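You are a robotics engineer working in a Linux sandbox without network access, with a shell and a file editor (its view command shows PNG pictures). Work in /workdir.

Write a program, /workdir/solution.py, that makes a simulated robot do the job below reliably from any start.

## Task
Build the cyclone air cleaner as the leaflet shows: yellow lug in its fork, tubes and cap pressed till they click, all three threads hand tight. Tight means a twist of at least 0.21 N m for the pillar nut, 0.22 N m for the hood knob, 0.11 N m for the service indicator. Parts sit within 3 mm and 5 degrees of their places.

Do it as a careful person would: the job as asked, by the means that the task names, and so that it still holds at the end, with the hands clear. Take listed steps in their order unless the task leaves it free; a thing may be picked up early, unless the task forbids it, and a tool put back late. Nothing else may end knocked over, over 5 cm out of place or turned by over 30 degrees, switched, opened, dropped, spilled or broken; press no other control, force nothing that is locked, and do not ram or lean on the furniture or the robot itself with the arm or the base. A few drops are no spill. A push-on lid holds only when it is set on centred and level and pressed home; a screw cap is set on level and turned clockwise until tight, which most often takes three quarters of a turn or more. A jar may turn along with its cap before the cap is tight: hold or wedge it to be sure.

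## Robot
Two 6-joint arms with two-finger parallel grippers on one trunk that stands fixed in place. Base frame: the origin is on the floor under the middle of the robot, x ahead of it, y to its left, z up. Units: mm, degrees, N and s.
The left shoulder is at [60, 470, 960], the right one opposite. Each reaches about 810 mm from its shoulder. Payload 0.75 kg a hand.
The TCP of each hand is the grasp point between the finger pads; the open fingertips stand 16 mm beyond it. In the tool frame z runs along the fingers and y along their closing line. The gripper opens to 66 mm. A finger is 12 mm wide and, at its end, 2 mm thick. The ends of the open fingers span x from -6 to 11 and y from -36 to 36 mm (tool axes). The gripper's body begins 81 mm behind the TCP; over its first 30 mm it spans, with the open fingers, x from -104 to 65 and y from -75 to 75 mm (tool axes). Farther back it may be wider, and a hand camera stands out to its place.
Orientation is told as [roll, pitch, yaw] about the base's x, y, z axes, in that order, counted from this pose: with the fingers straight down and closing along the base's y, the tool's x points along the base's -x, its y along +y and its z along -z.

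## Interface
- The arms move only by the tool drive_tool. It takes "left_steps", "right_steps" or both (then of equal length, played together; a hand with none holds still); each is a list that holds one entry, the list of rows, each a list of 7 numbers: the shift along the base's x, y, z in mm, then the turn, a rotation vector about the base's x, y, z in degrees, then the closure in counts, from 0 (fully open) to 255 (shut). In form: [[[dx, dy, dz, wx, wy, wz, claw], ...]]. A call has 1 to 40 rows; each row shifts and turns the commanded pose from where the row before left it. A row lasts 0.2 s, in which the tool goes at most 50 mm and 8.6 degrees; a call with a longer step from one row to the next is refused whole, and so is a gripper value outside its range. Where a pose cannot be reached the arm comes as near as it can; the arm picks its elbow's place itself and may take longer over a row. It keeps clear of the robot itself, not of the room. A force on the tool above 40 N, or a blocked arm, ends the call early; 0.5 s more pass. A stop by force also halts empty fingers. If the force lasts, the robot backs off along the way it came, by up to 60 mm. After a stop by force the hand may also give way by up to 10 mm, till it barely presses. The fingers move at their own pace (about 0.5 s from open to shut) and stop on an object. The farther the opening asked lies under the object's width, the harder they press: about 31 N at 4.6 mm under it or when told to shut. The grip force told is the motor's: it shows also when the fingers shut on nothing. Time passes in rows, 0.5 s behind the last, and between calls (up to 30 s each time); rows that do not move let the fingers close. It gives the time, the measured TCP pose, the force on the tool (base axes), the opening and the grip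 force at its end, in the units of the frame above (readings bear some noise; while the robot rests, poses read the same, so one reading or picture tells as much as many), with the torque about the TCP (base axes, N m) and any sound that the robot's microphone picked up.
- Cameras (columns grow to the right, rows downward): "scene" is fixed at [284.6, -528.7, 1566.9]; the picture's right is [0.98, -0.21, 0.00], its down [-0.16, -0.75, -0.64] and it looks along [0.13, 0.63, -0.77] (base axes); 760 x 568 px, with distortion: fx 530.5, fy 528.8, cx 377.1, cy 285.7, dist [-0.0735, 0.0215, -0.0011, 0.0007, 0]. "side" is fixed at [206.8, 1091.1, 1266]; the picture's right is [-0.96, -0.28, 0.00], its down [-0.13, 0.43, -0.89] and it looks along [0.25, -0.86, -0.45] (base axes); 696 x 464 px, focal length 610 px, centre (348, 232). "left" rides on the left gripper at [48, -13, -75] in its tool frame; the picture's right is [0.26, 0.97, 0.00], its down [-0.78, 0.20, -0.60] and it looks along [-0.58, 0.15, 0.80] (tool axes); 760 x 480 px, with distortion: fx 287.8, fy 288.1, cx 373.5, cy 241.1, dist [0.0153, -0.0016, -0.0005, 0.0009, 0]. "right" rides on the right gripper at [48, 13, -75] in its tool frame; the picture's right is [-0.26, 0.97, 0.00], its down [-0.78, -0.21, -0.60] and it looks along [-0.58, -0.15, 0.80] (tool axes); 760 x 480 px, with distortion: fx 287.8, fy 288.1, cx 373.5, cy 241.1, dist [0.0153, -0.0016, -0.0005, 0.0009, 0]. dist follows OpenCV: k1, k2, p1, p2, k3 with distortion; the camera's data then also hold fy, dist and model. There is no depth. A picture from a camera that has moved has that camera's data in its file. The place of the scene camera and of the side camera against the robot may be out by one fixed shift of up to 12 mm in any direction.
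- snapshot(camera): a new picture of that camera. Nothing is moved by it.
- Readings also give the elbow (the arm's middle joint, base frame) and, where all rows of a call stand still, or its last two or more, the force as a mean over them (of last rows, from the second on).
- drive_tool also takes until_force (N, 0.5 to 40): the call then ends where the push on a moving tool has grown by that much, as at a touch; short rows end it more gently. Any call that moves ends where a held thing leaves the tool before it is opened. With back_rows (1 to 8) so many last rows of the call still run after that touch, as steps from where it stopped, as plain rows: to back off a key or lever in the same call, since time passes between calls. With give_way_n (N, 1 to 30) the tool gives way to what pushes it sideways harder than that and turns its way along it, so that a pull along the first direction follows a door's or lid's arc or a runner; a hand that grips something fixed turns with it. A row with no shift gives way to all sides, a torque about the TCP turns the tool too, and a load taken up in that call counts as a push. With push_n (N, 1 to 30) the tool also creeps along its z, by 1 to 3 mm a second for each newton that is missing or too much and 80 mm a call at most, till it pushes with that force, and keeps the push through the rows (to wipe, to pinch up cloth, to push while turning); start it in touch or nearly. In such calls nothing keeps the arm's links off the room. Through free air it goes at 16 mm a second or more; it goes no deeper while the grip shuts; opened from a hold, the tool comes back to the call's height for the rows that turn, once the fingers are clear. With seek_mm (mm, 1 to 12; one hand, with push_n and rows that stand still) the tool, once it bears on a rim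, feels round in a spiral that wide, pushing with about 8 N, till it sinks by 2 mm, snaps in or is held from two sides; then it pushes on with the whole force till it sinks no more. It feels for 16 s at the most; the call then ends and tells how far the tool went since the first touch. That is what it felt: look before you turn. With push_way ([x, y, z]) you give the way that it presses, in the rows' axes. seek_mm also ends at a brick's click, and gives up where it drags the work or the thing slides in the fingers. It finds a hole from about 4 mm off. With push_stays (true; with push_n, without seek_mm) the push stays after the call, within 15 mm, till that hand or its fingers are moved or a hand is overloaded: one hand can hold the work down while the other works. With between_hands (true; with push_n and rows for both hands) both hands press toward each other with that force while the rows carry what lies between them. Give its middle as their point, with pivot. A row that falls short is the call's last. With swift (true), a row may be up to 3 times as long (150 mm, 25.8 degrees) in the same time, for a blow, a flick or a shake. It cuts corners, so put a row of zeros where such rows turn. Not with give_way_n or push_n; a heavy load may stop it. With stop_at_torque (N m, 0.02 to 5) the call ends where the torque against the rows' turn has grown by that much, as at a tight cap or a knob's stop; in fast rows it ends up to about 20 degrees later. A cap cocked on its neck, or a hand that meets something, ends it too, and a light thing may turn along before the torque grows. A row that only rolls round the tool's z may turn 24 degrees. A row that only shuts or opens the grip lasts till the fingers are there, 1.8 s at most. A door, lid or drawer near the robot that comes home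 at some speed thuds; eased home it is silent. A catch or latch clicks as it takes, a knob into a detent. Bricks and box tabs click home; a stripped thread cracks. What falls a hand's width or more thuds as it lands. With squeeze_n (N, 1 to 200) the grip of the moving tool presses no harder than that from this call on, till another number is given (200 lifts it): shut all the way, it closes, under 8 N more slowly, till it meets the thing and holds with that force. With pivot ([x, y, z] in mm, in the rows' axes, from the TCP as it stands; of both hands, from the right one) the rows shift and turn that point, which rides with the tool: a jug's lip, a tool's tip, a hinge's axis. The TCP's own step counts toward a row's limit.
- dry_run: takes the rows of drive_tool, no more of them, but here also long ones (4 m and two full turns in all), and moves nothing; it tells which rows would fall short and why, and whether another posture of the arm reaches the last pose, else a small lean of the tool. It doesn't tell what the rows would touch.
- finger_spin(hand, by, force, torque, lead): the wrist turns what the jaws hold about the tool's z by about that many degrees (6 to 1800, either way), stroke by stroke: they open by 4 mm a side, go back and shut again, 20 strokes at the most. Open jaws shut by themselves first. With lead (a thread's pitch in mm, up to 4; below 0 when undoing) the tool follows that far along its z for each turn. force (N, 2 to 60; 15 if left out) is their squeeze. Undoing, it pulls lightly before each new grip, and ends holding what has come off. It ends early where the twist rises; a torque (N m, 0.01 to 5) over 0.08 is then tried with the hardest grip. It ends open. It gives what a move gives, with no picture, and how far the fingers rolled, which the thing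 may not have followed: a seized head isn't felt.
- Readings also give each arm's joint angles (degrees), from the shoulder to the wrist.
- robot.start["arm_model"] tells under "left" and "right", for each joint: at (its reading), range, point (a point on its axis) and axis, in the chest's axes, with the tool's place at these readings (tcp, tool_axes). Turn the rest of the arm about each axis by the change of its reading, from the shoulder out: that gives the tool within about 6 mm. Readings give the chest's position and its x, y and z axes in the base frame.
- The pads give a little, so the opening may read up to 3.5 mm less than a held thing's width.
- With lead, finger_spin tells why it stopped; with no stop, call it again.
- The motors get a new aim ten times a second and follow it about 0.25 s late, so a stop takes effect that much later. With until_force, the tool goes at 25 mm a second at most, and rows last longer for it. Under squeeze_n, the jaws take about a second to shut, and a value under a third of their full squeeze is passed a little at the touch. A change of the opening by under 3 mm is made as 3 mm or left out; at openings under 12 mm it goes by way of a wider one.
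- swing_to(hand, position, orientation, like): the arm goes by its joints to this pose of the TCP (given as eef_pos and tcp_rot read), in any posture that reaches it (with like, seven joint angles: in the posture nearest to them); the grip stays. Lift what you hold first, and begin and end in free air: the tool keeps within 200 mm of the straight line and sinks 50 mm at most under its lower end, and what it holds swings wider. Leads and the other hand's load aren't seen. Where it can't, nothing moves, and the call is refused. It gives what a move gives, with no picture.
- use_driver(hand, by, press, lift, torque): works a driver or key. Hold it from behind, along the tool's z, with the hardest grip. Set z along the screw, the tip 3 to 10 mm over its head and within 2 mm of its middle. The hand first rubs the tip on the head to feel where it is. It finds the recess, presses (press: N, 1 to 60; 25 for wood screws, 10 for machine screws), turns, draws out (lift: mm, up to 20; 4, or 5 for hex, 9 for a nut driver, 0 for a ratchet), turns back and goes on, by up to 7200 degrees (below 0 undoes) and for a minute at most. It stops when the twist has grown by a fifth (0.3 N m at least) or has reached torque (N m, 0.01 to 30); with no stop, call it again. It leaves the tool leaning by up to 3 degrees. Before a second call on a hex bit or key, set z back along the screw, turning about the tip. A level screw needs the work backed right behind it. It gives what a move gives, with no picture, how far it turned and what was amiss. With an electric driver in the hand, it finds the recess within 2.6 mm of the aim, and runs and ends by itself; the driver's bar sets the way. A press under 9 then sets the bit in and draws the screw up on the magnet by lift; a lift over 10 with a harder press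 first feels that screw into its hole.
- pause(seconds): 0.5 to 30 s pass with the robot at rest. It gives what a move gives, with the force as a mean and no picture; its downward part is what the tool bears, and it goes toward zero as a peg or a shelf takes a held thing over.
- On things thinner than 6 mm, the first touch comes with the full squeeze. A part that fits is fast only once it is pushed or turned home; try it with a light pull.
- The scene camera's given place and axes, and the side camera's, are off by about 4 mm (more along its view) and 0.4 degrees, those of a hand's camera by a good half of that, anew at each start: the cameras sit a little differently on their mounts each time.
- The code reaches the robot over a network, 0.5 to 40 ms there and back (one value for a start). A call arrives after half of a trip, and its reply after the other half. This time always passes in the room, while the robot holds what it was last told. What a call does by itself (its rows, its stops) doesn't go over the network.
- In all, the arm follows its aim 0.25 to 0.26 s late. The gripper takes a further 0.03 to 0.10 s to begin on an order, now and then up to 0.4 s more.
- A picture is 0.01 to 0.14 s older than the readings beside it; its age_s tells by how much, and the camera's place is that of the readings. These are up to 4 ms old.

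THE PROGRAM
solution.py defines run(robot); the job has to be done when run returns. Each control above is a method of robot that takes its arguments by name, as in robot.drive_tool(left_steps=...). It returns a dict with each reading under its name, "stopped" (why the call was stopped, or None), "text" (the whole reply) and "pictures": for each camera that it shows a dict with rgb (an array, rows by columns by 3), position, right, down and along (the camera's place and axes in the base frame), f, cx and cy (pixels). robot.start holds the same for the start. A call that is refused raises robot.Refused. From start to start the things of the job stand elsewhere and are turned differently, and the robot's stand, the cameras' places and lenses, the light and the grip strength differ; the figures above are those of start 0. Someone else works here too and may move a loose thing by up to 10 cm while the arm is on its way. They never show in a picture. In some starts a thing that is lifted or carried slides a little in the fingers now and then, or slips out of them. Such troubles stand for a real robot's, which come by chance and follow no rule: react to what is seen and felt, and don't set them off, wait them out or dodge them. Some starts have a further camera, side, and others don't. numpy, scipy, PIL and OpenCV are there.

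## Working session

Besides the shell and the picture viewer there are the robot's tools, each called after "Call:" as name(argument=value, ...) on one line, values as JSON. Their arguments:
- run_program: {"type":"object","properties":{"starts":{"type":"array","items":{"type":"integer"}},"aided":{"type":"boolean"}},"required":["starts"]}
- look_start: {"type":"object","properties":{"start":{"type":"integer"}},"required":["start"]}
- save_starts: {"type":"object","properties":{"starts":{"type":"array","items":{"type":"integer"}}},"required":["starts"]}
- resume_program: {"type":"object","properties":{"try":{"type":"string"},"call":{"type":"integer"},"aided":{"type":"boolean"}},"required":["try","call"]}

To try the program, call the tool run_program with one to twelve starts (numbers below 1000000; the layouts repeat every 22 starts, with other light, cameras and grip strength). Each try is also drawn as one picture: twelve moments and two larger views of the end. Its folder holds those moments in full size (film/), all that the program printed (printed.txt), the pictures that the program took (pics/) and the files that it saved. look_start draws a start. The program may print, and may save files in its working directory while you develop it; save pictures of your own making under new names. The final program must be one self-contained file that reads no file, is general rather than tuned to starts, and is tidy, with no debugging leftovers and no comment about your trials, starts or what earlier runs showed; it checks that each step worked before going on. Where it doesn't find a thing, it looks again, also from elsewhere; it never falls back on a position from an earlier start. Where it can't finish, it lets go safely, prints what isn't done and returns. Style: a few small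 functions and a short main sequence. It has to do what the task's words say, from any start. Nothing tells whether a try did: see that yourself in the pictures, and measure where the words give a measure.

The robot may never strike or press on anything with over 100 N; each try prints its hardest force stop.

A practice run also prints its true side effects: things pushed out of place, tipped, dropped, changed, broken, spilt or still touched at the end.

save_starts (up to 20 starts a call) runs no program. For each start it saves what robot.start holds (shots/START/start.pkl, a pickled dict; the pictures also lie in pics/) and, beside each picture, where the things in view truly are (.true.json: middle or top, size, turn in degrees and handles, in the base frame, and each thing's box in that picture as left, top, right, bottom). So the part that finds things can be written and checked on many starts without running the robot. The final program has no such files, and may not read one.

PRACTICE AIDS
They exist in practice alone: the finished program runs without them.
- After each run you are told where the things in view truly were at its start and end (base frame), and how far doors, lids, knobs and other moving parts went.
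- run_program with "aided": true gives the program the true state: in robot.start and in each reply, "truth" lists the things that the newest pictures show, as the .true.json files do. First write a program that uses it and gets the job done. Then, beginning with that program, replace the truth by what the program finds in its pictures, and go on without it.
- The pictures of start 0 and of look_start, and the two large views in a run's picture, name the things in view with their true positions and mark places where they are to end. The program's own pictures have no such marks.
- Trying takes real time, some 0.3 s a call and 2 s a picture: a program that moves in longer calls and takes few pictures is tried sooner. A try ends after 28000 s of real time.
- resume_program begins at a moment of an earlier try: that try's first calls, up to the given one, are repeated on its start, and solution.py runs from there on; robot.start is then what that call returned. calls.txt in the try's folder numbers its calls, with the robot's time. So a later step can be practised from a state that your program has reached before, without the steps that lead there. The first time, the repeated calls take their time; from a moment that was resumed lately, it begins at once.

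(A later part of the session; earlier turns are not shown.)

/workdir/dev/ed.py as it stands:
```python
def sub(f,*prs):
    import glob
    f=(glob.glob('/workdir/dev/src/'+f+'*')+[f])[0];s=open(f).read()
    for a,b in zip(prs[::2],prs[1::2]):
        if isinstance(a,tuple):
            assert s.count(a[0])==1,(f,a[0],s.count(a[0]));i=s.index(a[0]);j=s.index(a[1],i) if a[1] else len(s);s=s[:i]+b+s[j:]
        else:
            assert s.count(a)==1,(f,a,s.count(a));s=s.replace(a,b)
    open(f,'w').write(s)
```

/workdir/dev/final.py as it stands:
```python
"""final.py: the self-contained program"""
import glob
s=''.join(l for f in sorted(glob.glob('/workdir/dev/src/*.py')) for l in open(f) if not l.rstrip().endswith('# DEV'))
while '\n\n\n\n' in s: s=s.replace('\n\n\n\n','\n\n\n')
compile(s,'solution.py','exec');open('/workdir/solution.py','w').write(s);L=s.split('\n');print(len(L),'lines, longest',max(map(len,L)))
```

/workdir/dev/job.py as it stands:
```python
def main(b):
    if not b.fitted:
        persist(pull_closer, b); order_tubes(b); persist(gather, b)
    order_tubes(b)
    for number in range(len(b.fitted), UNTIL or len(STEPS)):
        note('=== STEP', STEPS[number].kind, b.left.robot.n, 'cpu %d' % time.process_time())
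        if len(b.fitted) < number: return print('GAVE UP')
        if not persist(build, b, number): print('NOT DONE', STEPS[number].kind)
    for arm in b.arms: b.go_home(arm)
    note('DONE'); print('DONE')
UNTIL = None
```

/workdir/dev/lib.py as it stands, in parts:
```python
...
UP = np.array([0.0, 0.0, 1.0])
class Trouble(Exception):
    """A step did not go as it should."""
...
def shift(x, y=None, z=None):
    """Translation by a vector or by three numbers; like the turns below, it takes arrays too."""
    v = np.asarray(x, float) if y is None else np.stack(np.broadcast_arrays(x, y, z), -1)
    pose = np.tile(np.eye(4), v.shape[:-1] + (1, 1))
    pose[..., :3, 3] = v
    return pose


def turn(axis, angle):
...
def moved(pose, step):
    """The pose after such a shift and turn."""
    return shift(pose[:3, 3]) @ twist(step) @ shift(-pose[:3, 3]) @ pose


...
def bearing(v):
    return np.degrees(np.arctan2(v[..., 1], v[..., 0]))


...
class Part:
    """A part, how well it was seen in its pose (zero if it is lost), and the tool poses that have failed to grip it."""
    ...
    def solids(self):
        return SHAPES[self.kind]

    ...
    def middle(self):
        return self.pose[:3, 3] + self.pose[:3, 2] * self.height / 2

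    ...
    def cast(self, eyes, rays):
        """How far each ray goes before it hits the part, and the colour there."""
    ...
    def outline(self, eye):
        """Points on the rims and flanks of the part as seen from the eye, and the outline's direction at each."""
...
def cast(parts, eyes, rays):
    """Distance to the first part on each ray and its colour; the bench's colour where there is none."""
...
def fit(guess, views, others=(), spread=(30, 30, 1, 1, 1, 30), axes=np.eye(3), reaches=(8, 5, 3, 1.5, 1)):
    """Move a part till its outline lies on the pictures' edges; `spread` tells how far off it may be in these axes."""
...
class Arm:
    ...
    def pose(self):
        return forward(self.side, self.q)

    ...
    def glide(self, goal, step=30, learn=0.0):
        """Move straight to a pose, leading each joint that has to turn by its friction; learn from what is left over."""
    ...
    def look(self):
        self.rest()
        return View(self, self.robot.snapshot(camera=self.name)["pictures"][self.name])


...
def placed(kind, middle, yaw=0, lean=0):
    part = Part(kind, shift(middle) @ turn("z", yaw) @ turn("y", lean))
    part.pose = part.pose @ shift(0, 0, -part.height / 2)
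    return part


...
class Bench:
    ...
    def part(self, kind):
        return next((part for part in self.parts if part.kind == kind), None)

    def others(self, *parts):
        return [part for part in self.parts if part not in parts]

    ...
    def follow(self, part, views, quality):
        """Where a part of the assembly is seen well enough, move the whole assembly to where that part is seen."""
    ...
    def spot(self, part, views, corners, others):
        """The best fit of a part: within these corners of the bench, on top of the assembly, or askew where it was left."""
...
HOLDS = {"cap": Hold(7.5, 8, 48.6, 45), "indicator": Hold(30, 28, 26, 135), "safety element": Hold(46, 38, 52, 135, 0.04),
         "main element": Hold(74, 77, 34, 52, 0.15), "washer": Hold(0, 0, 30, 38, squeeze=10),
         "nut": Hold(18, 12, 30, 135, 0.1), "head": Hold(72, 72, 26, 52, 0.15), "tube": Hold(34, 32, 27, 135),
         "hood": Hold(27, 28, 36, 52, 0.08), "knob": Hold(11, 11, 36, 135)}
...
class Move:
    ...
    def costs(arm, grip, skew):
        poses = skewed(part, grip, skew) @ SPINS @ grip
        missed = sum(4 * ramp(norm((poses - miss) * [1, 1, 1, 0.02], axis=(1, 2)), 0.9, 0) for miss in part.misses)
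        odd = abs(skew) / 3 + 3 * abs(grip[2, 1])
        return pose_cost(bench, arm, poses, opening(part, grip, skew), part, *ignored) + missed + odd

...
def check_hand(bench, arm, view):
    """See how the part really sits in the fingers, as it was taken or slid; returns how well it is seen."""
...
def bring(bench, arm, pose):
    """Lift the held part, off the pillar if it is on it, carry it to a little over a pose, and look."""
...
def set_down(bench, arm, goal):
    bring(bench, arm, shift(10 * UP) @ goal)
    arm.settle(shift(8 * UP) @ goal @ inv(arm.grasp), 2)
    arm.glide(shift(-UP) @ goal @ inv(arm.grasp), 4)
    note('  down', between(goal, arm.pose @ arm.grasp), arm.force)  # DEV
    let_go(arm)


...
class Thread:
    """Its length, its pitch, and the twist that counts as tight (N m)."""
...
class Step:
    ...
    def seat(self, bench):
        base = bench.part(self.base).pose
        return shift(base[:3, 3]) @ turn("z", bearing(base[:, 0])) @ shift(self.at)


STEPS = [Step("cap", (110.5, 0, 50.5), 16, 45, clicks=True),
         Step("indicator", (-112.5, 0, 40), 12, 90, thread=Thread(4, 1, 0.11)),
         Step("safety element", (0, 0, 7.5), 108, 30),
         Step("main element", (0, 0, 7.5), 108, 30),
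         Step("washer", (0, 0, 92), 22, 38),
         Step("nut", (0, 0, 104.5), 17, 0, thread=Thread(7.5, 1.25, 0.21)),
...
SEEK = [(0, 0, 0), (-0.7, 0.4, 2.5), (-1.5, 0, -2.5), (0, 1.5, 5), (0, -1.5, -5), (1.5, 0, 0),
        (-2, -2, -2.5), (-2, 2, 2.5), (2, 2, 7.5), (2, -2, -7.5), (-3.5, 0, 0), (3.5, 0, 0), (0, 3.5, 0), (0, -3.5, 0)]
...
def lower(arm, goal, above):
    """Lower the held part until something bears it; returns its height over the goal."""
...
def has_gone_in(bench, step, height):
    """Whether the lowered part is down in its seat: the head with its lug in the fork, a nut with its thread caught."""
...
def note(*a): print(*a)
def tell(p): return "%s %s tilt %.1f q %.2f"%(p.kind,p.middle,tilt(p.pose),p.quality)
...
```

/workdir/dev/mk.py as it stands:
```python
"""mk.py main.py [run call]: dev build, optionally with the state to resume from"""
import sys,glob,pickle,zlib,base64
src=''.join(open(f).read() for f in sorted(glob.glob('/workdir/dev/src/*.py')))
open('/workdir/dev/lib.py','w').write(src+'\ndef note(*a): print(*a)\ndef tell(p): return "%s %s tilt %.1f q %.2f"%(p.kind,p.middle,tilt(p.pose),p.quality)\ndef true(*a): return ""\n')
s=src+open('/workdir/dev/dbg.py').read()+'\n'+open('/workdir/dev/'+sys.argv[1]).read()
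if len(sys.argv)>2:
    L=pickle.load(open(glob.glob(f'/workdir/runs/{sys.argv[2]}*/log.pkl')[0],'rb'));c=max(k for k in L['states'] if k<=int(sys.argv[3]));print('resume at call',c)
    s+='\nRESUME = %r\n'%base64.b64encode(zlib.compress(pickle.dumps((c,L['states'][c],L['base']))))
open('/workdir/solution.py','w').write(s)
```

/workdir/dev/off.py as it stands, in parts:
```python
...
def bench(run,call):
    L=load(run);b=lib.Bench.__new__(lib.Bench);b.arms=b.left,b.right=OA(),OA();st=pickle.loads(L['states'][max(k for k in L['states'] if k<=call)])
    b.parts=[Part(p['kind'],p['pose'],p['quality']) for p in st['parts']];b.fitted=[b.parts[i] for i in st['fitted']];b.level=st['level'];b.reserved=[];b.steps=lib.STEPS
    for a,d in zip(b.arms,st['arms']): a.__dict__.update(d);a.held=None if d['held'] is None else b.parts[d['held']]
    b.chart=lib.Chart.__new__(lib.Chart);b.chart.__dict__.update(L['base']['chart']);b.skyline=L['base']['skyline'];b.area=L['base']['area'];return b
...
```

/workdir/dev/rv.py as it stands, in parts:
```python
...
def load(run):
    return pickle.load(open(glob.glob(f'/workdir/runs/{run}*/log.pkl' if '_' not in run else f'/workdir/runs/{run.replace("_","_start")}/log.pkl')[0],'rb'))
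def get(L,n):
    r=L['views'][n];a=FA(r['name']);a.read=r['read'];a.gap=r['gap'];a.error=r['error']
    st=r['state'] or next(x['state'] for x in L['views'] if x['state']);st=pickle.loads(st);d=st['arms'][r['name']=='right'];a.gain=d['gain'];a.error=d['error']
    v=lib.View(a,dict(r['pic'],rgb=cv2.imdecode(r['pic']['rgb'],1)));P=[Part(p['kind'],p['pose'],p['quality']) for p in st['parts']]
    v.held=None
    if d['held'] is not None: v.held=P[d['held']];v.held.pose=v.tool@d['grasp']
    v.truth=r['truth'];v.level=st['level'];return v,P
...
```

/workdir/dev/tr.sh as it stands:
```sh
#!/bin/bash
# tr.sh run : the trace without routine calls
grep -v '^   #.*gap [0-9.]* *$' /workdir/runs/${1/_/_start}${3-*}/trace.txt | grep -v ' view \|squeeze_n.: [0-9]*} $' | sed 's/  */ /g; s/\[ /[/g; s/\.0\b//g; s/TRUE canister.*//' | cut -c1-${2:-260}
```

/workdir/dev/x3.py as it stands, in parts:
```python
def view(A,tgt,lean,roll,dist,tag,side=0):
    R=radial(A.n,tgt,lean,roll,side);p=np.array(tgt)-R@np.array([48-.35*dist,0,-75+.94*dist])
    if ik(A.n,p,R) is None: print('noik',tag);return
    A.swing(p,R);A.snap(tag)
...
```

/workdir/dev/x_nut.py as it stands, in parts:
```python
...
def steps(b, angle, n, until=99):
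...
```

```bash
cd /workdir/dev; cat > t_x.py <<'E'
import glob,re,numpy as np
for f in sorted(glob.glob('/workdir/runs/04[457]*/trace.txt')):
    first=True
    for l in open(f):
        if 'grasp off' in l: first=True
        m=re.match(r'in hand q (\S+) (\S+) \[(.*?)\] \[(.*?)\] (\w+).*?\[(.*?)\] tilt (\S+).*TRUE .*?\[(.*?)\].*tilt (\d+)',l)
        if m:
            a,b=float(m[1]),float(m[2]);d=np.array(m[4].split(),float)-np.array(m[3].split(),float)
            if first and b>a+0.035 and np.linalg.norm(d)>2: print(f.split('/')[3].replace('start',''),m[5],a,b,d[[0,2,4]].round(1),'tilt',m[7],'true',m[9],'dz %.0f'%(float(m[6].split()[2])-float(m[8].split()[2])))
            first=False
E
python t_x.py | sed 's/  */ /g' | sort -k2,2
```

```text
044_3 cap 0.42 0.6 [ 0.1 -0.1 -3.2] tilt 2.5 true 2 dz -2
044_3 cap 0.49 0.61 [-0.6 1. -2. ] tilt 4.5 true 3 dz -2
044_4 cap 0.45 0.52 [-0.5 0.8 -3.9] tilt 4.4 true 4 dz -1
044_4 cap 0.45 0.59 [-0.6 1.5 -2.4] tilt 4.2 true 3 dz -0
044_8 cap 0.47 0.55 [-0.6 1.2 -3.6] tilt 4.2 true 4 dz 1
044_8 cap 0.5 0.66 [-0.8 1.6 -3.5] tilt 4.9 true 4 dz 2
045_11 cap 0.32 0.37 [ 0.1 -2.1 2. ] tilt 2.0 true 2 dz 2
045_11 cap 0.51 0.59 [-0.5 0.8 -3.2] tilt 4.6 true 4 dz 0
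045_13 cap 0.35 0.48 [-0.1 -0.1 -3.4] tilt 4.5 true 4 dz 0
045_13 cap 0.53 0.66 [-0.6 1.3 -3.3] tilt 4.9 true 4 dz 0
045_19 cap 0.54 0.63 [-0.3 0.3 -2.9] tilt 4.5 true 4 dz -1
045_21 cap 0.33 0.48 [-0.3 0.1 -2.9] tilt 3.0 true 3 dz -1
045_7 cap 0.45 0.58 [-0.8 1.3 -3.6] tilt 5.2 true 4 dz 1
045_9 cap 0.36 0.51 [-0.3 -0.2 -3.5] tilt 3.4 true 2 dz -1
045_9 cap 0.43 0.51 [-0.8 1.2 -2.8] tilt 4.1 true 3 dz -2
047_16 cap 0.36 0.47 [-0.6 0.7 -2.5] tilt 3.1 true 3 dz -5
047_18 cap 0.36 0.53 [-0.5 0.1 -2.8] tilt 4.4 true 4 dz -2
047_18 cap 0.46 0.56 [-0.5 0.9 -3.5] tilt 5.3 true 5 dz -2
047_20 cap 0.39 0.54 [-0.6 1.3 -3.6] tilt 4.3 true 4 dz 3
047_23 cap 0.44 0.56 [-0.2 0.1 -2.2] tilt 3.8 true 3 dz -1
047_36 cap 0.51 0.63 [-0.2 0.2 -3.6] tilt 4.5 true 4 dz -1
047_7 cap 0.45 0.57 [-0.6 1.2 -3. ] tilt 4.6 true 4 dz 1
045_17 indicator 0.45 0.54 [1.1 2.2 2.7] tilt 2.0 true 2 dz 5
044_4 knob 0.21 0.59 [-1.9 6. 0.6] tilt 0.4 true 2 dz 1
045_2 knob 0.13 0.17 [-2.8 4.8 -8.9] tilt 1.3 true 32 dz 6
045_2 knob 0.15 0.38 [-8.1 9.9 -4.7] tilt 4.5 true 5 dz -1
047_10 knob 0.32 0.44 [ 0.5 -0.2 4.5] tilt 5.1 true 4 dz 2
047_16 knob 0.34 0.51 [ 0.8 -1.9 -8.9] tilt 10.0 true 11 dz -3
044_0 nut 0.39 0.45 [-0.3 2.2 -0.3] tilt 0.7 true 2 dz 0
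045_11 nut 0.28 0.42 [-0.6 0.3 4.7] tilt 100.6 true 100 dz 1
045_17 nut 0.22 0.34 [-4.1 4.4 -2.9] tilt 99.4 true 100 dz 1
045_21 nut 0.26 0.3 [-2. 4.4 -2.7] tilt 2.1 true 4 dz -0
045_21 nut 0.26 0.33 [ 2.1 -2.8 0. ] tilt 97.9 true 97 dz 4
045_6 nut 0.23 0.3 [ 2.7 -1.6 4.6] tilt 92.3 true 98 dz 8
045_7 nut 0.1 0.18 [-1. 1.7 2.5] tilt 3.0 true 2 dz 6
045_9 nut 0.33 0.45 [-0.2 0. 2.7] tilt 99.0 true 99 dz -0
047_10 nut 0.32 0.42 [-2.3 2.4 -0.4] tilt 1.8 true 3 dz 2
047_18 nut 0.3 0.34 [-1.3 0.8 -2.5] tilt 96.9 true 96 dz -0
047_33 nut 0.32 0.38 [ 2.1 -4.2 0.2] tilt 96.8 true 95 dz 4
047_7 nut 0.11 0.16 [-2.6 3.3 1.7] tilt 1.3 true 6 dz 2
044_0 tube 0.27 0.39 [-0.9 4. 0.4] tilt 1.0 true 3 dz -2
044_4 tube 0.27 0.52 [-0.6 -2.6 10.4] tilt 100.5 true 101 dz -2
044_4 tube 0.3 0.51 [-2.6 2.3 -2.1] tilt 3.0 true 3 dz 0
044_4 tube 0.34 0.39 [1.8 2. 3.3] tilt 3.3 true 1 dz -0
045_10 tube 0.2 0.26 [ -5.8 0.2 -10.6] tilt 9.8 true 175 dz -3
045_10 tube 0.22 0.26 [-2.9 0. -6.6] tilt 6.6 true 177 dz -2
045_10 tube 0.29 0.35 [ 0.6 -4.3 -4.8] tilt 4.7 true 3 dz -1
045_10 tube 0.31 0.37 [-3.3 2.3 -1.9] tilt 1.5 true 177 dz -4
045_10 tube 0.47 0.59 [-1.2 2.1 3.1] tilt 86.5 true 87 dz 1
045_11 tube 0.3 0.41 [-0.2 1.9 0.8] tilt 1.2 true 1 dz 2
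045_11 tube 0.3 0.45 [ 0.2 -1.9 -0.9] tilt 0.4 true 0 dz 2
045_11 tube 0.33 0.47 [2. 2.5 4.1] tilt 4.7 true 5 dz 2
045_11 tube 0.42 0.51 [ 1.1 -1.4 1.3] tilt 1.7 true 1 dz 2
045_12 tube 0.23 0.36 [-8.4 5.7 -1.7] tilt 2.0 true 2 dz 5
045_12 tube 0.35 0.41 [ 1. -1.7 0.6] tilt 1.4 true 1 dz -1
045_12 tube 0.38 0.57 [-0.3 1.5 1.7] tilt 87.3 true 87 dz -1
045_13 tube 0.19 0.39 [0. 4.7 2.8] tilt 2.6 true 3 dz 2
045_13 tube 0.32 0.38 [1.9 0.4 2.5] tilt 2.2 true 3 dz 0
045_17 tube 0.24 0.41 [0.5 4.5 3.3] tilt 3.6 true 3 dz 2
045_17 tube 0.36 0.46 [ 0.8 -1.6 3.3] tilt 4.4 true 4 dz -2
045_2 tube 0.31 0.35 [-1.2 -0.5 -1.8] tilt 2.8 true 3 dz 1
045_2 tube 0.37 0.46 [-1.9 1.6 -1.1] tilt 1.3 true 1 dz -0
045_6 tube 0.42 0.46 [ 0.5 -1.3 2. ] tilt 1.1 true 1 dz 2
045_7 tube 0.16 0.28 [ 3. -2.1 -19. ] tilt 69.8 true 112 dz 8
045_7 tube 0.2 0.28 [-2.9 2.6 -4. ] tilt 94.8 true 97 dz -2
045_7 tube 0.31 0.43 [-2.9 3.3 -0.6] tilt 1.0 true 172 dz -6
045_7 tube 0.36 0.5 [-0.2 -2. -3.1] tilt 2.1 true 2 dz 3
045_9 tube 0.04 0.13 [ 1.3 -3.8 0.1] tilt 89.4 true 96 dz 3
045_9 tube 0.11 0.18 [0.3 0.7 2.8] tilt 2.9 true 178 dz -2
045_9 tube 0.13 0.17 [-0.5 4.1 -0.8] tilt 0.6 true 175 dz 1
045_9 tube 0.22 0.29 [0.2 1. 2.8] tilt 2.3 true 174 dz -1
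045_9 tube 0.38 0.55 [ 0.2 -0.2 3.2] tilt 94.5 true 95 dz -0
047_10 tube 0.25 0.38 [-2.3 4.1 -5.6] tilt 5.8 true 5 dz 2
047_10 tube 0.39 0.47 [ 0.1 -1.1 2. ] tilt 93.0 true 94 dz 0
047_10 tube 0.52 0.67 [0.5 2.2 2.2] tilt 2.8 true 2 dz 1
047_15 tube 0.63 0.75 [3.3 2.4 5.4] tilt 5.5 true 4 dz 0
047_15 tube 0.67 0.72 [3.9 2.5 6.1] tilt 6.4 true 0 dz -0
047_16 tube 0.33 0.41 [ 0.5 -1.8 2. ] tilt 3.9 true 4 dz -4
047_16 tube 0.42 0.6 [-0.8 -3.1 -2.8] tilt 3.4 true 4 dz -2
047_18 tube 0.19 0.23 [-0.4 1.7 -2. ] tilt 0.9 true 3 dz -1
047_18 tube 0.19 0.57 [ 0.9 -2.8 0.4] tilt 90.6 true 91 dz -2
047_18 tube 0.3 0.53 [ 1. -2.8 -0.4] tilt 0.9 true 1 dz -1
047_18 tube 0.44 0.67 [-0.7 -3.4 -3. ] tilt 3.5 true 3 dz -1
047_18 tube 0.46 0.53 [-0.4 1.1 -1.8] tilt 87.6 true 88 dz -2
047_20 tube 0.39 0.68 [0.1 3.2 2. ] tilt 1.6 true 1 dz 5
047_21 tube 0.14 0.47 [-11. 10.7 -0. ] tilt 0.7 true 0 dz 1
047_21 tube 0.63 0.67 [-2.7 -0.5 -3.4] tilt 0.7 true 1 dz -0
047_23 tube 0.08 0.18 [-6.4 3.9 0. ] tilt 89.9 true 89 dz -3
047_23 tube 0.65 0.72 [4.2 3. 6.7] tilt 7.5 true 1 dz 0
047_23 tube 0.66 0.73 [3.8 3. 6.2] tilt 7.1 true 1 dz 0
047_33 tube 0.34 0.5 [ 0.1 -1.9 -1.3] tilt 1.2 true 2 dz 2
047_33 tube 0.62 0.69 [5.6 4.2 9.1] tilt 10.3 true 1 dz 1
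047_36 tube 0.67 0.72 [4.2 3.4 6.9] tilt 7.0 true 1 dz 1
044_0 washer 0.49 0.55 [-0.9 1.7 -8.2] tilt 8.9 true 0 dz -4
044_0 washer 0.49 0.55 [-0.9 1.9 -0.8] tilt 1.2 true 1 dz -3
044_2 washer 0.26 0.4 [0.1 1.3 2.9] tilt 3.9 true 4 dz 1
044_3 washer 0.43 0.51 [-1.3 3. -1.8] tilt 2.7 true 1 dz -3
044_5 washer 0.39 0.55 [-1.2 2.4 -1.8] tilt 2.6 true 1 dz -2
044_8 washer 0.36 0.58 [-2.1 4.7 -4.1] tilt 5.0 true 1 dz -1
045_10 washer 0.35 0.52 [-1.5 3.2 -3.1] tilt 4.1 true 1 dz -2
045_11 washer 0.39 0.5 [ -1.6 3.3 -15.4] tilt 16.5 true 1 dz -1
045_12 washer 0.42 0.63 [-0.3 1.8 1.7] tilt 2.9 true 3 dz -2
045_14 washer 0.4 0.56 [-1.4 2.6 -2.7] tilt 3.6 true 1 dz -2
045_14 washer 0.48 0.57 [-1.3 2.5 -9.7] tilt 9.9 true 3 dz -2
045_17 washer 0.46 0.51 [-1. 1.9 -1.5] tilt 2.2 true 2 dz -1
045_19 washer 0.38 0.51 [ -2. 3.8 -16.4] tilt 17.2 true 1 dz -4
045_21 washer 0.32 0.47 [-1.5 3.3 -2.7] tilt 3.4 true 0 dz -4
045_21 washer 0.39 0.51 [-1. 2.1 0.4] tilt 1.5 true 1 dz -2
045_7 washer 0.35 0.54 [-1.8 3.9 -3. ] tilt 3.6 true 1 dz -2
045_7 washer 0.46 0.54 [ -1.4 3.1 -14.3] tilt 15.2 true 1 dz -2
047_10 washer 0.36 0.51 [-1.5 3.3 -3.2] tilt 4.1 true 1 dz -2
047_10 washer 0.4 0.47 [-0.7 1.4 -1.7] tilt 2.6 true 0 dz -1
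047_15 washer 0.35 0.53 [-1.9 4.3 -3.9] tilt 4.6 true 1 dz -5
047_16 washer 0.48 0.53 [-0.7 1.8 3.2] tilt 3.1 true 2 dz -5
047_18 washer 0.27 0.44 [-1.5 3.5 -2.1] tilt 2.8 true 1 dz -4
047_18 washer 0.47 0.61 [-1.1 2.4 -3.7] tilt 4.7 true 0 dz -4
047_20 washer 0.02 0.58 [4.8 4.8 4.4] tilt 4.1 true 5 dz 3
047_21 washer 0.33 0.43 [ -1.9 3.9 -13.9] tilt 15.0 true 2 dz -5
047_21 washer 0.39 0.51 [-0.9 2.2 0.9] tilt 2.1 true 1 dz -2
047_23 washer 0.32 0.49 [-1.7 3.3 -4.8] tilt 5.8 true 2 dz -3
047_23 washer 0.39 0.56 [-1.6 3.6 -2.4] tilt 3.5 true 1 dz -4
047_25 washer 0.45 0.53 [-1.2 2.7 -1.2] tilt 1.2 true 2 dz -3
047_33 washer 0.47 0.54 [ -1.4 3. -11.9] tilt 12.8 true 1 dz -1
047_36 washer 0.34 0.53 [-1.4 2.8 -1.9] tilt 3.0 true 1 dz -1
047_36 washer 0.42 0.53 [ -2.1 4.2 -16.8] tilt 18.0 true 2 dz -3
047_7 washer 0.32 0.5 [-2.1 4.5 -4.2] tilt 5.2 true 1 dz -1
```

```bash
cd /workdir/dev; ./tr.sh 047_25 170 | sed -n '/STEP nut/,$p' | head -42;  ./tr.sh 047_7 170 | sed -n '/STEP knob/,$p' | grep 'tight\|SEATED\|TROUB\|SEARCH' | head -20
```

```text
=== STEP nut 594 cpu 163
FETCH nut [496.9 -298.1 750. ] tilt 95.5 yaw -96.2 q 0.43 cost inf lean 0
PARK nut [496.9 -298.1 750. ] tilt 95.5 yaw -96.2 q 0.43 right cost 16.6 lean 45 skew 0 ends 0 [462.1 -21.4 756.5] tilt 0
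 hover q 0.50 [2.3 1.2 -0.6] TRUE nut [502, -293, 751] yaw 2 tilt 97
 gap 28.9 grasp off [0.4 0.2 1.3 0.2 0.1 -0. ]
in hand q 0.40 0.41 [0. 0.4 0.1 0.1 -0.4 0.1] [-0.3 0.3 0.8 0.3 -0.1 0.3] nut [465. -21.7 854.4] tilt 1 yaw -0.3 q 0.40 TRUE nut [470, -15, 854] yaw -154 tilt 1
 #611 722s drive r 3 [-1.3 1.1 -34.8] p [450.5 -26.6 778. ] F [-1. -2. -0.] Mz 0.08 gap 0 {'stopped': 'stopped in row 3 (right hand): the held thing left the tool; the co
TROUBLE the nut slipped out of the fingers
SEARCH nut [460.3 -20.5 818.2] tilt 0.1 yaw 0.3 q 0.00 TRUE nut [483, -8, 811] yaw -43 tilt 0
SEARCH ALL nut [480.8 -14.1 792. ] tilt 0 yaw -0.2 q 0.42
FETCH nut [480.8 -14.1 792. ] tilt 0 yaw -0.2 q 0.42 cost inf lean 0
SEARCH nut [480.4 -14.2 790.1] tilt 0.2 yaw -0.2 q 0.45 TRUE nut [483, -8, 811] yaw -43 tilt 0
FETCH nut [480.4 -14.2 790.1] tilt 0.2 yaw -0.2 q 0.45 cost inf lean 0
SEARCH nut [480.6 -14.4 792.1] tilt 0.4 yaw -1 q 0.42 TRUE nut [483, -8, 811] yaw -43 tilt 0
FETCH nut [480.6 -14.4 792.1] tilt 0.4 yaw -1 q 0.42 cost inf lean 0
SEARCH nut [480.5 -14.3 792.1] tilt 0.1 yaw -0 q 0.46 TRUE nut [483, -8, 811] yaw -43 tilt 0
FETCH nut [480.5 -14.3 792.1] tilt 0.1 yaw -0 q 0.46 cost inf lean 0
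SEARCH nut [480.7 -14.3 792.1] tilt 0.3 yaw 0 q 0.40 TRUE nut [483, -8, 811] yaw -43 tilt 0
FETCH nut [480.7 -14.3 792.1] tilt 0.3 yaw 0 q 0.40 cost inf lean 0
SEARCH nut [480.4 -14.2 790.6] tilt 0.2 yaw 0 q 0.42 TRUE nut [483, -8, 811] yaw -43 tilt 0
FETCH nut [480.4 -14.2 790.6] tilt 0.2 yaw 0 q 0.42 cost inf lean 0
SEARCH nut [478.2 238.6 817.6] tilt 97 yaw -143.8 q 0.22 TRUE nut [483, -8, 811] yaw -43 tilt 0
SEARCH ALL nut [480.6 -14.3 790.6] tilt 0.1 yaw 0 q 0.41
FETCH nut [480.6 -14.3 790.6] tilt 0.1 yaw 0 q 0.41 cost inf lean 0
SEARCH nut [480.5 -14.3 790. ] tilt 0.3 yaw 0 q 0.44 TRUE nut [483, -8, 811] yaw -43 tilt 0
FETCH nut [480.5 -14.3 790. ] tilt 0.3 yaw 0 q 0.44 cost inf lean 0
SEARCH nut [480.5 -14.5 790.8] tilt 0.6 yaw 0 q 0.42 TRUE nut [483, -8, 811] yaw -43 tilt 0
FETCH nut [480.5 -14.5 790.8] tilt 0.6 yaw 0 q 0.42 cost inf lean 0
SEARCH nut [480.5 -14.4 790.7] tilt 0.1 yaw -0 q 0.41 TRUE nut [483, -8, 811] yaw -43 tilt 0
FETCH nut [480.5 -14.4 790.7] tilt 0.1 yaw -0 q 0.41 cost inf lean 0
SEARCH nut [498.5 26.9 759. ] tilt 96.9 yaw -106.5 q 0.21 TRUE nut [483, -8, 811] yaw -43 tilt 0
SEARCH ALL nut [480.6 -14.4 792. ] tilt 0 yaw -0.9 q 0.41
TROUBLE the nut can't be picked up
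FETCH nut [480.6 -14.4 792. ] tilt 0 yaw -0.9 q 0.41 cost inf lean 0
SEARCH nut [480.5 -14.5 790.7] tilt 0.1 yaw -0.9 q 0.42 TRUE nut [483, -8, 811] yaw -43 tilt 0
FETCH nut [480.5 -14.5 790.7] tilt 0.1 yaw -0.9 q 0.42 cost inf lean 0
SEARCH nut [480.7 -14.1 790.5] tilt 0.1 yaw -0.9 q 0.41 TRUE nut [483, -8, 811] yaw -43 tilt 0
FETCH nut [480.7 -14.1 790.5] tilt 0.1 yaw -0.9 q 0.41 cost inf lean 0
SEARCH nut [480.5 -14.3 790.4] tilt 0.2 yaw -0.9 q 0.44 TRUE nut [483, -8, 811] yaw -43 tilt 0
FETCH nut [480.5 -14.3 790.4] tilt 0.2 yaw -0.9 q 0.44 cost inf lean 0
SEARCH nut [480.8 -14.4 790.5] tilt 0.2 yaw -0.9 q 0.42 TRUE nut [483, -8, 811] yaw -43 tilt 0
FETCH nut [480.8 -14.4 790.5] tilt 0.2 yaw -0.9 q 0.42 cost inf lean 0
SEATED? knob [476.1 255.1 951.7] tilt 0.1 yaw 108.6 q 0.61 [-0.4 1.9 0.9 -0.1 0.1 0. ] TRUE knob [478, 245, 949] yaw 110 tilt 0
 tight 12 26 43 [0.4 -2.5 -0.4] 33.8 
SEATED? knob [469.5 258.4 945.5] tilt 0.1 yaw 107.8 q 0.59 [-1.8 6.1 0.9 -0.1 0. -0. ] TRUE knob [471, 248, 943] yaw 16 tilt 0
SEATED? knob [469.5 257.9 945.8] tilt 0.2 yaw 107.8 q 0.52 [-1.8 5.6 1.2 -0.1 0.1 0. ] TRUE knob [471, 248, 943] yaw 16 tilt 0
TROUBLE the knob is not screwed down
SEATED? knob [469.4 257.6 945.8] tilt 0.2 yaw 108 q 0.64 [-0.3 1.7 -0. -0. 0.2 -0. ] TRUE knob [471, 248, 943] yaw 16 tilt 0
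 tight 56 [-1.3 -0.8 -2.1] 35 
SEATED? knob [469.3 255.1 947.8] tilt 0.1 yaw 108 q 0.21 [-2.3 4.2 3.3 0.1 -0. -0. ] TRUE knob [471, 248, 943] yaw 8 tilt 0
SEATED? knob [469.5 258.2 945.7] tilt 0.1 yaw 108 q 0.55 [-2.2 7.2 1.1 -0.1 0.1 0. ] TRUE knob [471, 248, 943] yaw 8 tilt 0
TROUBLE the knob is not screwed down
SEATED? knob [469.5 257.8 945.8] tilt 0.1 yaw 108.1 q 0.64 [-0.2 1.9 0.1 -0. 0.1 0. ] TRUE knob [471, 248, 943] yaw 8 tilt 0
 tight 49 [-0.4 0. -2.3] 34.6 
SEATED? knob [469.7 258.3 945.4] tilt 0.1 yaw 107.8 q 0.56 [-1.8 5.8 0.8 -0.1 0. -0. ] TRUE knob [471, 248, 943] yaw 3 tilt 0
SEATED? knob [469.3 257.9 945.7] tilt 0.3 yaw 107.8 q 0.54 [-2.2 5.4 1.1 -0.1 0.2 0. ] TRUE knob [471, 248, 943] yaw 3 tilt 0
TROUBLE the knob is not screwed down
SEATED? knob [469.5 257.7 945.4] tilt 0.1 yaw 108 q 0.65 [-0. 1.7 -0.3 -0.1 0. -0. ] TRUE knob [471, 248, 943] yaw 3 tilt 0
 tight 36 55 [-1.6 1.7 0.6] 35 
SEATED? knob [469.5 258.2 945.7] tilt 0.1 yaw 108.1 q 0.58 [-0.3 1.6 1.2 -0.1 0. -0. ] TRUE knob [471, 248, 943] yaw 1 tilt 0
```

```bash
cd /workdir/dev; cat > stats.py <<'E'
import glob,re,sys,collections
N=collections.defaultdict(list)
for f in sorted(sum([glob.glob('/workdir/runs/%s*/trace.txt'%a) for a in sys.argv[1:]],[])):
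    k=None
    for l in open(f):
        if l.startswith('=== STEP'): k=l.split()[2];N[k].append(0)
        if 'lowered' in l: N[k][-1]+=1
for k,v in N.items(): print(k,sorted(collections.Counter(v).items()))
E
python stats.py 045; python stats.py 047; grep -n 'SEARCH\| view ' /workdir/runs/047_start25/trace.txt | grep -B5 'SEARCH nut .480.4 -14.2 790.1' | cut -c1-60; ./tr.sh 047_7 170 | sed -n '/STEP knob/,$p' | grep 'follow\|tight' | sed -n '6,22p'
```

```text
cap [(1, 12)]
indicator [(1, 10), (2, 2)]
safety [(1, 12)]
main [(1, 12)]
washer [(1, 11), (2, 1)]
nut [(0, 1), (1, 11)]
head [(0, 1), (1, 10), (6, 1)]
tube [(0, 1), (1, 41), (2, 9), (4, 5), (5, 3), (9, 1), (15, 2), (20, 1), (98, 2)]
hood [(0, 2), (1, 8)]
knob [(1, 8)]
cap [(1, 9), (2, 2), (3, 1)]
indicator [(1, 9), (2, 1), (4, 1), (9, 1)]
safety [(1, 11), (2, 1)]
main [(1, 12)]
washer [(1, 11), (2, 1)]
nut [(0, 1), (1, 11)]
head [(0, 1), (1, 11)]
tube [(1, 48), (2, 9), (3, 3), (7, 1), (9, 1), (13, 1), (17, 1), (23, 1), (70, 1)]
hood [(0, 1), (1, 10)]
knob [(1, 7), (2, 1), (3, 1), (4, 1)]
740:SEARCH ALL nut [480.8 -14.1 792. ] tilt 0.0 yaw -0.2 q 0
743:   #692 view 103
745:   #695 view 104
747:   #698 view 105
749:   #701 view 106
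750:SEARCH nut [480.4 -14.2 790.1] tilt 0.2 yaw -0.2 q 0.45 
 follow knob q 0.56 [-1.1 0.6 -0. ]
 follow knob q 0.55 [-1.1 0.5 0. ]
 follow knob q 0.57 [-0.5 0.1 -0. ]
 follow knob q 0.56 [-1.1 0.7 -0. ]
 tight 12 26 43 [0.4 -2.5 -0.4] 33.8 
 follow canister q 0.28 [1.1 -4.2 -0.8]
 follow canister q 0.23 [-1.2 3.5 0.2]
 follow canister q 0.45 [-1.6 3.7 0.2]
 follow knob q 0.57 [-0.3 0.6 0. ]
 tight 56 [-1.3 -0.8 -2.1] 35 
 follow canister q 0.30 [2.3 -5.5 0. ]
 follow canister q 0.21 [-1.4 5. 0.1]
 follow canister q 0.42 [-1.9 4.9 0.1]
 follow knob q 0.57 [-0.4 0.6 0. ]
 tight 49 [-0.4 0. -2.3] 34.6 
 follow canister q 0.32 [2.1 -4. -0.3]
 follow canister q 0.22 [-1.5 2.9 0.3]
```

```bash
cd /workdir/dev; cat > e1.py <<'E'
from ed import sub
sub('80','    step = STEPS[number]','    step = bench.steps[number]','norm(off[:2]) < 4 and','norm(off[:2]) < 8 and',
'''    if height > (5.5 if step.thread else 3.5):''','''    if height > (5.5 if step.thread or step.kind == "tube" else 3.5):''')
sub('75',('    firm, slid = (fit','    note(\'in hand q'),'''    tipping = 0.2 if part.kind == "washer" else 8
    firm, slid = (fit(part, [view], bench.others(part), spread, view.tool[:3, :3], reaches) for spread, reaches in (
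        ((0.7, 0.2, 0.3, 0.2, 0.5, 0.2), (3, 2, 1, 1)), ((4, 0.3, 3, 0.3, tipping, 0.3), (8, 5, 3, 2, 1, 1))))
    seen = slid if slid.quality > 1.1 * firm.quality + 0.03 else firm
''','''    part.pose, arm.grasp = seen.pose, inv(view.tool) @ seen.pose
    return''','''    if seen.quality > 0.12:
        part.pose, arm.grasp = seen.pose, inv(view.tool) @ seen.pose
    return''')
sub('55',('        for rack in (part for part in known','        likely, found'),'''        for rack in (part for part in known if part.kind == "rack"):
            over = [guess for guess in guesses if rack.distance(np.r_[guess.middle[:2], self.level + 5]) < 5]
            guesses += [Part(kind, shift(0, 0, self.level + 18 - guess.lowest) @ guess.pose) for guess in over]
            if kind in ("tube", "indicator", "nut"):
                guesses += [Part(kind, rack.pose @ shift(x, y, 10)) for x, y in rack.solids[1:9, :2]]
''',('    lowest = part.outline','\n\ndef flips'),'''    for deck in (level, level + 18):
        if abs(part.lowest - deck) < 3.5:
            part.pose = shift(0, 0, deck - part.lowest) @ part.pose
    return part


def stands_free(part, others, level):
    """Whether a part can be where it was fitted: on or near the bench, and not inside anything."""
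    rims = part.rims
    core = np.vstack([rims, (rims + part.middle) / 2]) if part.kind in ("tube", "knob") else rims
    foot = rims[rims[:, 2] < part.lowest + 3] + 5 * UP
    inside = any(norm(part.middle - other.middle) < (21 if other.kind == part.kind else 10)
                 or (other.distance(core) < -2.5).mean() > 0.08 or (other.distance(foot) < -3).mean() > 0.5
                 for other in others)
    return -5 < part.lowest - level < 34 and not inside
''')
sub('20','''    def distance(self''','''    @property
    def rims(self):
        return self.outline(self.middle + 500)[0]

    @property
    def lowest(self):
        return self.rims[:, 2].min()

    def distance(self''')
sub('60','part.outline(part.middle + 500)[0] for','part.rims for','np.eye(4)).outline(np.full(3, 500))[0][::3]','np.eye(4)).rims[::3]',
'''        return max([*found, left if left.quality > 0.4 else Part(part.kind, part.pose)], key=lambda seen: seen.quality)''',
'''        left.quality -= 0.03
        return max([*found, left if left.quality > 0.37 else Part(part.kind, part.pose)], key=lambda seen: seen.quality)''')
sub('77',('    points = upper.outline','\n\ndef obstacles'),'''    return upper.middle[2] > lower.middle[2] + 4 and np.isfinite(cast([lower], upper.rims, -UP)[0]).mean() > 0.15
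''')
E
python e1.py; python mk.py job.py; export OMP_NUM_THREADS=1 OPENBLAS_NUM_THREADS=1; cat > t_x.py <<'E'
from off import *
L=load('047_25');b=bench('047_25',700);V=[get(L,n)[0] for n in range(103,107)];p=b.part('nut');O=b.others(p)
print(b.level,lib.tell(b.part('rack')))
print(lib.tell(b.spot(p,V,(p.middle[:2]-180,p.middle[:2]+180),O)))
for z in (792,800,805,810): print(lib.tell(lib.fit(lib.placed('nut',(480,-14,z)),V,O,(20,20,6,.1,.1,30))))
E
python t_x.py; python rv.py 047_25 103:nut 104:nut 105:nut
```

```text
738.519022534488 rack [ 461.78 -105.39  756.02] tilt 0.0 q 0.72
nut [480.41 -14.17 810.04] tilt 0.1 q 0.55
nut [480.48 -14.19 790.01] tilt 0.0 q 0.44
nut [480.38 -14.19 809.18] tilt 0.0 q 0.51
nut [480.39 -14.17 809.03] tilt 0.0 q 0.55
nut [480.4  -14.17 809.04] tilt 0.0 q 0.55
```

View /workdir/v/a.png

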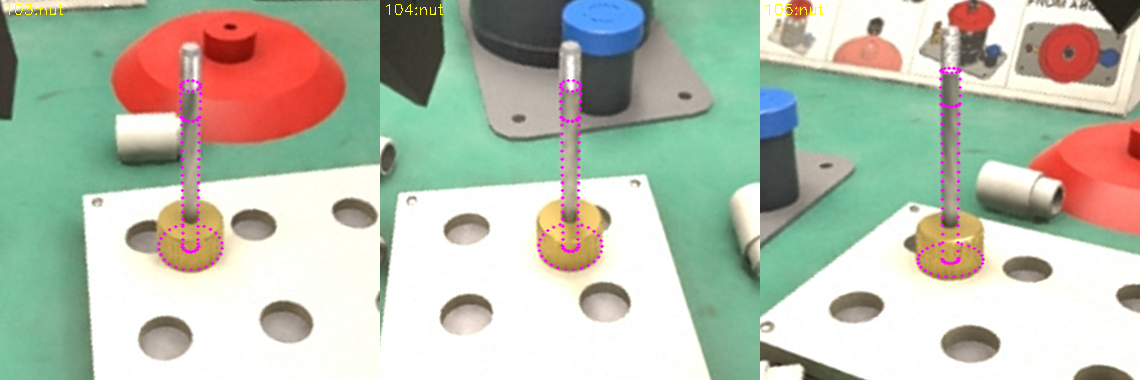

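```bash
cd /workdir/dev; cat > many.py <<'E'
import glob,re,sys
for f in sorted(glob.glob('/workdir/runs/%s*/trace.txt'%sys.argv[1])):
    T=re.sub(r'\[ ','[',re.sub(' +',' ',open(f).read()))
    for s in re.split(r'\n(?=FETCH)',T):
        L=s.split('\n');low=[l for l in L if 'lowered' in l]
        if int(sys.argv[2])<=len(low)<int(sys.argv[3]):
            print(f.split('/')[3],L[0].split('[')[0],L[0].split('cost')[1],'|',next(l for l in L if 'in hand' in l).split('] '+L[0].split()[1])[0][8:],'|',next(l for l in L if 'follow' in l))
            print('    ',*[' '.join(l.split('[')[1].split()[:3])+';' for l in low],*[l.split('[')[0] for l in L if 'catch' in l])
E
python many.py 047 3 14
```

```text
047_start10 FETCH indicator   3.9 lean 38 | q 0.44 0.45 [0.4 -0.3 0.3 -0.1 -0.3 -0. ] [0.2 -0.2 0.7 -0.1 -0.4 -0.1 |  follow canister q 0.49 [-0.6 0.7 -0.2]
     0.6 -1.2 9.8; 0.7 -1.2 9.8; 0.7 -1.4 9.6; 1.8 -0.2 2.6;
047_start10 FETCH tube   2.8 lean 52 | q 0.25 0.38 [-1.1 0.2 -0.1 -0. -0.1 0. ] [-3.4 0.2 4. -0.1 -5.7 0.1 |  follow head q 0.55 [-0.1 -0.1 0.5]
     -0.1 -0.4 13.8; 1.1 -0.1 12.9; 0.9 0.3 1.5;
047_start15 FETCH tube   2.7 lean 38 | q 0.67 0.72 [0.4 0.3 -0.2 0. 0.5 0. ] [4.3 0.3 2.3 0. 6.6 0.  |  follow head q 0.61 [0.4 -0.3 0.3]
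     0.7 0.9 11.3; -0.2 0.1 11.8; 0.4 -0.3 12.; 0.4 -0.4 11.3; 0.4 0.2 11.7; 0.6 -0.3 11.; 0.1 -0.2 11.7; 0.3 -0.6 12.3; 0.6 -0.5 1.9;
047_start20 FETCH tube   3.7 lean 60 | q 0.29 0.30 [-0.1 0.3 0.2 -0. -0.1 0. ] [-0.1 0.3 0.5 -0. -0.1 0.  |  follow head q 0.47 [-0.9 -0.5 -1.8]
     1.2 0.6 11.5; 1.4 0.2 11.2; 0.3 -1.7 0.8;
047_start20 FETCH knob   0.6 lean 0 | q 0.40 0.40 [0.2 0.5 0.4 0. 0.7 -0. ] [0.1 0.5 0.7 0.1 1. -0.  |  follow canister q 0.00 [0. 0. 0.]
     0.8 0.8 6.; -0.4 0.9 5.7; -0.8 -2. 1.1;  catch -0.2 
047_start23 FETCH tube   3.3 lean 38 | q 0.65 0.72 [0.2 0.4 -0.1 0.1 0.5 0.1] [4.4 0.5 2.9 0.1 7.2 0.1 |  follow head q 0.55 [0.1 -0.2 -0.3]
     1.8 0.4 11.6; 3.3 -0. 11.4; 2.7 1.2 11.4; 1. 0.7 11.1; 1.6 0.5 11.3; 3.1 0.7 10.8; 2.6 -0.4 11.5; 0.7 -0.2 11.7; 0. 0.5 1.2;
047_start25 FETCH cap   0.6 lean 10 | q 0.54 0.55 [-0.7 0.3 -0.1 0.1 -0.3 -0. ] [-0.8 0.3 0.1 0.1 -0.7 -0.  |  follow canister q 0.53 [0.7 0.1 -0.1]
     0.3 -0.5 9.6; 1.7 -0.9 9.; 2.2 -0.2 0.2;
047_start25 FETCH indicator   2.9 lean 38 | q 0.49 0.50 [0.2 -0.2 0.3 -0. -0.7 -0. ] [-0.2 -0.2 0.4 -0. -1.2 -0.  |  follow canister q 0.47 [-0.5 -0.8 0.3]
     -0.5 0.1 10.8; -0.1 -0.1 10.7; -0.3 -0.6 10.5; -0.9 0.2 10.3; -0.5 -0.7 10.3; -0.3 -1.2 10.4; -0.3 -0.2 10.3; -0. 0.2 10.1; -0.4 -0.9 3.1;
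047_start33 FETCH tube   9.0 lean 38 | q 0.62 0.69 [0.5 0.2 -0.5 0. 0.6 0. ] [6.1 0.3 3.7 -0. 9.7 0.1 |  follow head q 0.54 [0.1 -0.1 0.2]
     1.1 -1.3 10.7; 2.4 -1.3 10.; 1.6 -0.2 3.3;
047_start33 FETCH tube   1.3 lean 20 | q 0.52 0.56 [-0.3 0. -0.3 0.1 -0.1 -0. ] [-0.2 -0.1 -0.8 0.2 -0.5 -0.1 |  follow head q 0.54 [1.2 -1.7 -1.2]
     1. -0.9 10.3; 0.9 -0.5 11.1; 1.1 -0.7 2.;
047_start36 FETCH tube   3.4 lean 38 | q 0.67 0.72 [0.5 0.1 0.1 -0. 0.2 -0. ] [4.7 0.2 3.5 -0.1 7.1 -0.  |  follow head q 0.60 [0. 0.7 0.4]
     -0.2 -0.6 10.3; 0.4 -0.5 10.6; -0. -0.8 10.3; 0.4 -0.6 10.9; 1. -1.1 10.6; -0.1 0.4 10.5; -0.3 -2. 0.8;
047_start7 FETCH tube   3.5 lean 60 | q 0.67 0.67 [0.2 0.2 -0.3 0. 0.3 0. ] [0.4 0.2 -0.8 -0. 0.3 -0.  |  follow head q 0.42 [-0.1 3. 0.9]
     0. -0.8 11.5; 0.9 -0.7 11.6; 0.2 -1. 11.6; 0.8 0.5 10.7; -0.1 -1.5 11.8; 0.7 -0.7 11.6; 1.2 -0.2 11.6; 0.1 -0.6 11.8; 0.5 -0.6 11.3; 1.9 -1.5 11.7; 1.6 -0.7 11.8; 0.9 -0.5 11.8; 0.7 -0.1 0.9;
047_start7 FETCH knob   0.4 lean 0 | q 0.41 0.29 [-0.6 0.2 -0.2 0. 0.2 -0. ] [-7.2 0.3 5.4 -0.1 -12.6 -0.1 |  follow canister q 0.00 [0. 0. 0.]
     0.8 -0.7 5.5; 0.8 -0.9 5.7; 0.5 -1.2 5.6; -0. 0.7 0.8;  catch 0.6 
```

```bash
cd /workdir/dev; cat > e1.py <<'E'
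from ed import sub
sub('80','''    """A part's seat, the height over it from which it is lowered, and how far the hand may lean meanwhile."""''',
'''    """A part's seat over the canister's foot, the height from which it is lowered into it, how far the hand may lean
    meanwhile, and the part by which the seat is found."""''',
('        base = bench.part(self.base).pose','\n\nSTEPS'),'''        canister = bench.part("canister")
        base = next((part for part in bench.fitted if part.kind == self.base), canister).pose
        return shift(*base[:2, 3], canister.pose[2, 3]) @ turn("z", bearing(base[:, 0])) @ shift(self.at)
''','(*at, 36)','(*at, 114)','(0, 0, 155), 55, 30)','(0, 0, 155), 55, 30, "head")','17, 0, thread=Thread(7, ','17, 0, "hood", thread=Thread(7, ',
('    bench.follow(base, [bring','    raise Trouble(f"the {step.kind} does not go in")'),'''    view = bring(bench, arm, shift(above * UP) @ step.seat(bench) @ goal)
    for tries, quality in ((SEEK[:6], 0.42), (SEEK, 0.25)):
        bench.follow(base, [view], quality)
        for x, y, yaw in tries:
            height = lower(arm, shift(x, y, 0) @ step.seat(bench) @ goal @ turn("z", yaw), above)
            if has_gone_in(bench, step, height):
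                return
            above = min(height + 6, step.above + 10)
            arm.glide(shift(6 * UP) @ arm.pose)
            check_hand(bench, arm, arm.look())
''','''        bench.follow(bench.part("canister"), views, 0.25)''','''        bench.follow(bench.part(step.base), views, 0.25)''',
'''"""Look at the canister, and tell whether''','''"""Look at the assembly, and tell whether''')
sub('77','''for step in STEPS if step.base == "canister"]''','''for step in STEPS]''',
'''    """Set the held part down on a free spot."""''','''    """Set the held part down on a free spot, or else where it was taken."""''',
('    if not np.isfinite(costs).any():','\n\ndef lies_on'),'''    set_down(bench, arm, goals[costs.argmin()] if np.isfinite(costs).any() else arm.taken_at @ arm.grasp)
''')
sub('75','''    arm.held, arm.grasp, arm.load = part, moved(inv(grip), off * [1, 0, 1, 0, 1, 0]), HOLDS[part.kind].weight
''','''    arm.held, arm.load, arm.taken_at = part, HOLDS[part.kind].weight, pose
    arm.grasp = moved(inv(grip), off * [1, 0, 1, 0, 1, 0])
''')
sub('40','''self.held, self.grasp, self.heard = None, None, ""''','''self.held, self.grasp, self.taken_at, self.heard = None, None, None, ""''')
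E
python e1.py; python mk.py job.py; export OMP_NUM_THREADS=1 OPENBLAS_NUM_THREADS=1; python t_plan.py 18 6; cat t_find.py
```

```text
18 26s (safL5) (tubL7_) (tubL8_) PULL140/0 G | (capR5) (indL12_e) (wasR9) (nutR15_) (nutR9) tub7 (tubL8_) (tubR12_e) (tubR7_) (tubR9_) (hooR10r) (hooL5) (knoR4)
6 25s (tubL11_e) (nutL34_) PULL50/0 G (tubL7_) | (capR5) (indR7_r) (nutL8r) (tubL8_) tub7 (tubL11_e) (tubR9) (hooR4r) (knoR4)
from off import *
import time
LOG=[];lib.note=lambda *a:LOG.append(a)
for i in map(int,sys.argv[1:]):
    A,V,_=views(i,False);T=tru(i);t0=time.time();b=lib.Bench.__new__(lib.Bench);b.arms=b.left,b.right=A;b.parts=[];b.fitted=[];b.tour=lambda:V;b.search=lambda p:print('search',p.kind);b.look_at=lambda *a:[]
    lib.matches=lambda V:pickle.load(open(f'/tmp/m{i}.pkl','rb'));b.survey();K=b.parts;lev=b.level
    mid=lambda p:apply(p.pose,[0,{'head':-5,'canister':-3}.get(p.kind,0),p.height/2])[0]
    P=np.array([mid(p) for p in K[1:]]);Q=np.array([min([t['c'] for t in T if t['kind']==p.kind],key=lambda c:norm(c-p.middle)) for p in K[1:]]);g=norm(P-Q,axis=1)<25
    R=lib.Rotation.align_vectors(P[g]-P[g].mean(0),Q[g]-Q[g].mean(0))[0];E=norm(R.apply(Q-Q[g].mean(0))+P[g].mean(0)-P,axis=1);txt=''
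    for k in lib.SHAPES:
        f=[p for p in K if p.kind==k]
        e=[E[K.index(p)-1]*(k!='rack')+sum(abs(lib.wrap(bearing(p.pose[:3,0])-t['yaw']))/2 for t in T if t['kind']==k and k in('head','canister')) for p in f]
        txt+=' %s %d%s'%(k[:3],min([p.quality for p in f]or[0])*100,' ERR%d'%max(e or[99]) if max(e or[99])>3 else '')
    print(i,'%.0fs lev %.1f'%(time.time()-t0,lev),'rms %.1f'%np.sqrt(np.mean(E[g]**2)),txt,len(K),'lug %.1f'%np.diff(np.sort(LOG[-1][1]))[-1],flush=True)
    pickle.dump([(p.kind,p.pose,p.quality) for p in K],open(f'/tmp/parts{i}.pkl','wb'));pickle.dump(([a.error for a in A],lev),open(f'/tmp/cal{i}.pkl','wb'))
    pickle.dump(([(p.kind,p.pose,p.quality) for p in K],lev,{k:v for k,v in b.chart.__dict__.items() if k in('level','low','cells','bare','bench')},b.skyline,[a.error for a in A]),open(f'cache/{i}.pkl','wb'))
```

```bash
cd /workdir/dev; export OMP_NUM_THREADS=1 OPENBLAS_NUM_THREADS=1; ls /tmp/m0.pkl && (nohup nice python t_find.py $(seq 0 21) > /tmp/find.txt 2>&1 &)
```

```text
/tmp/m0.pkl
```

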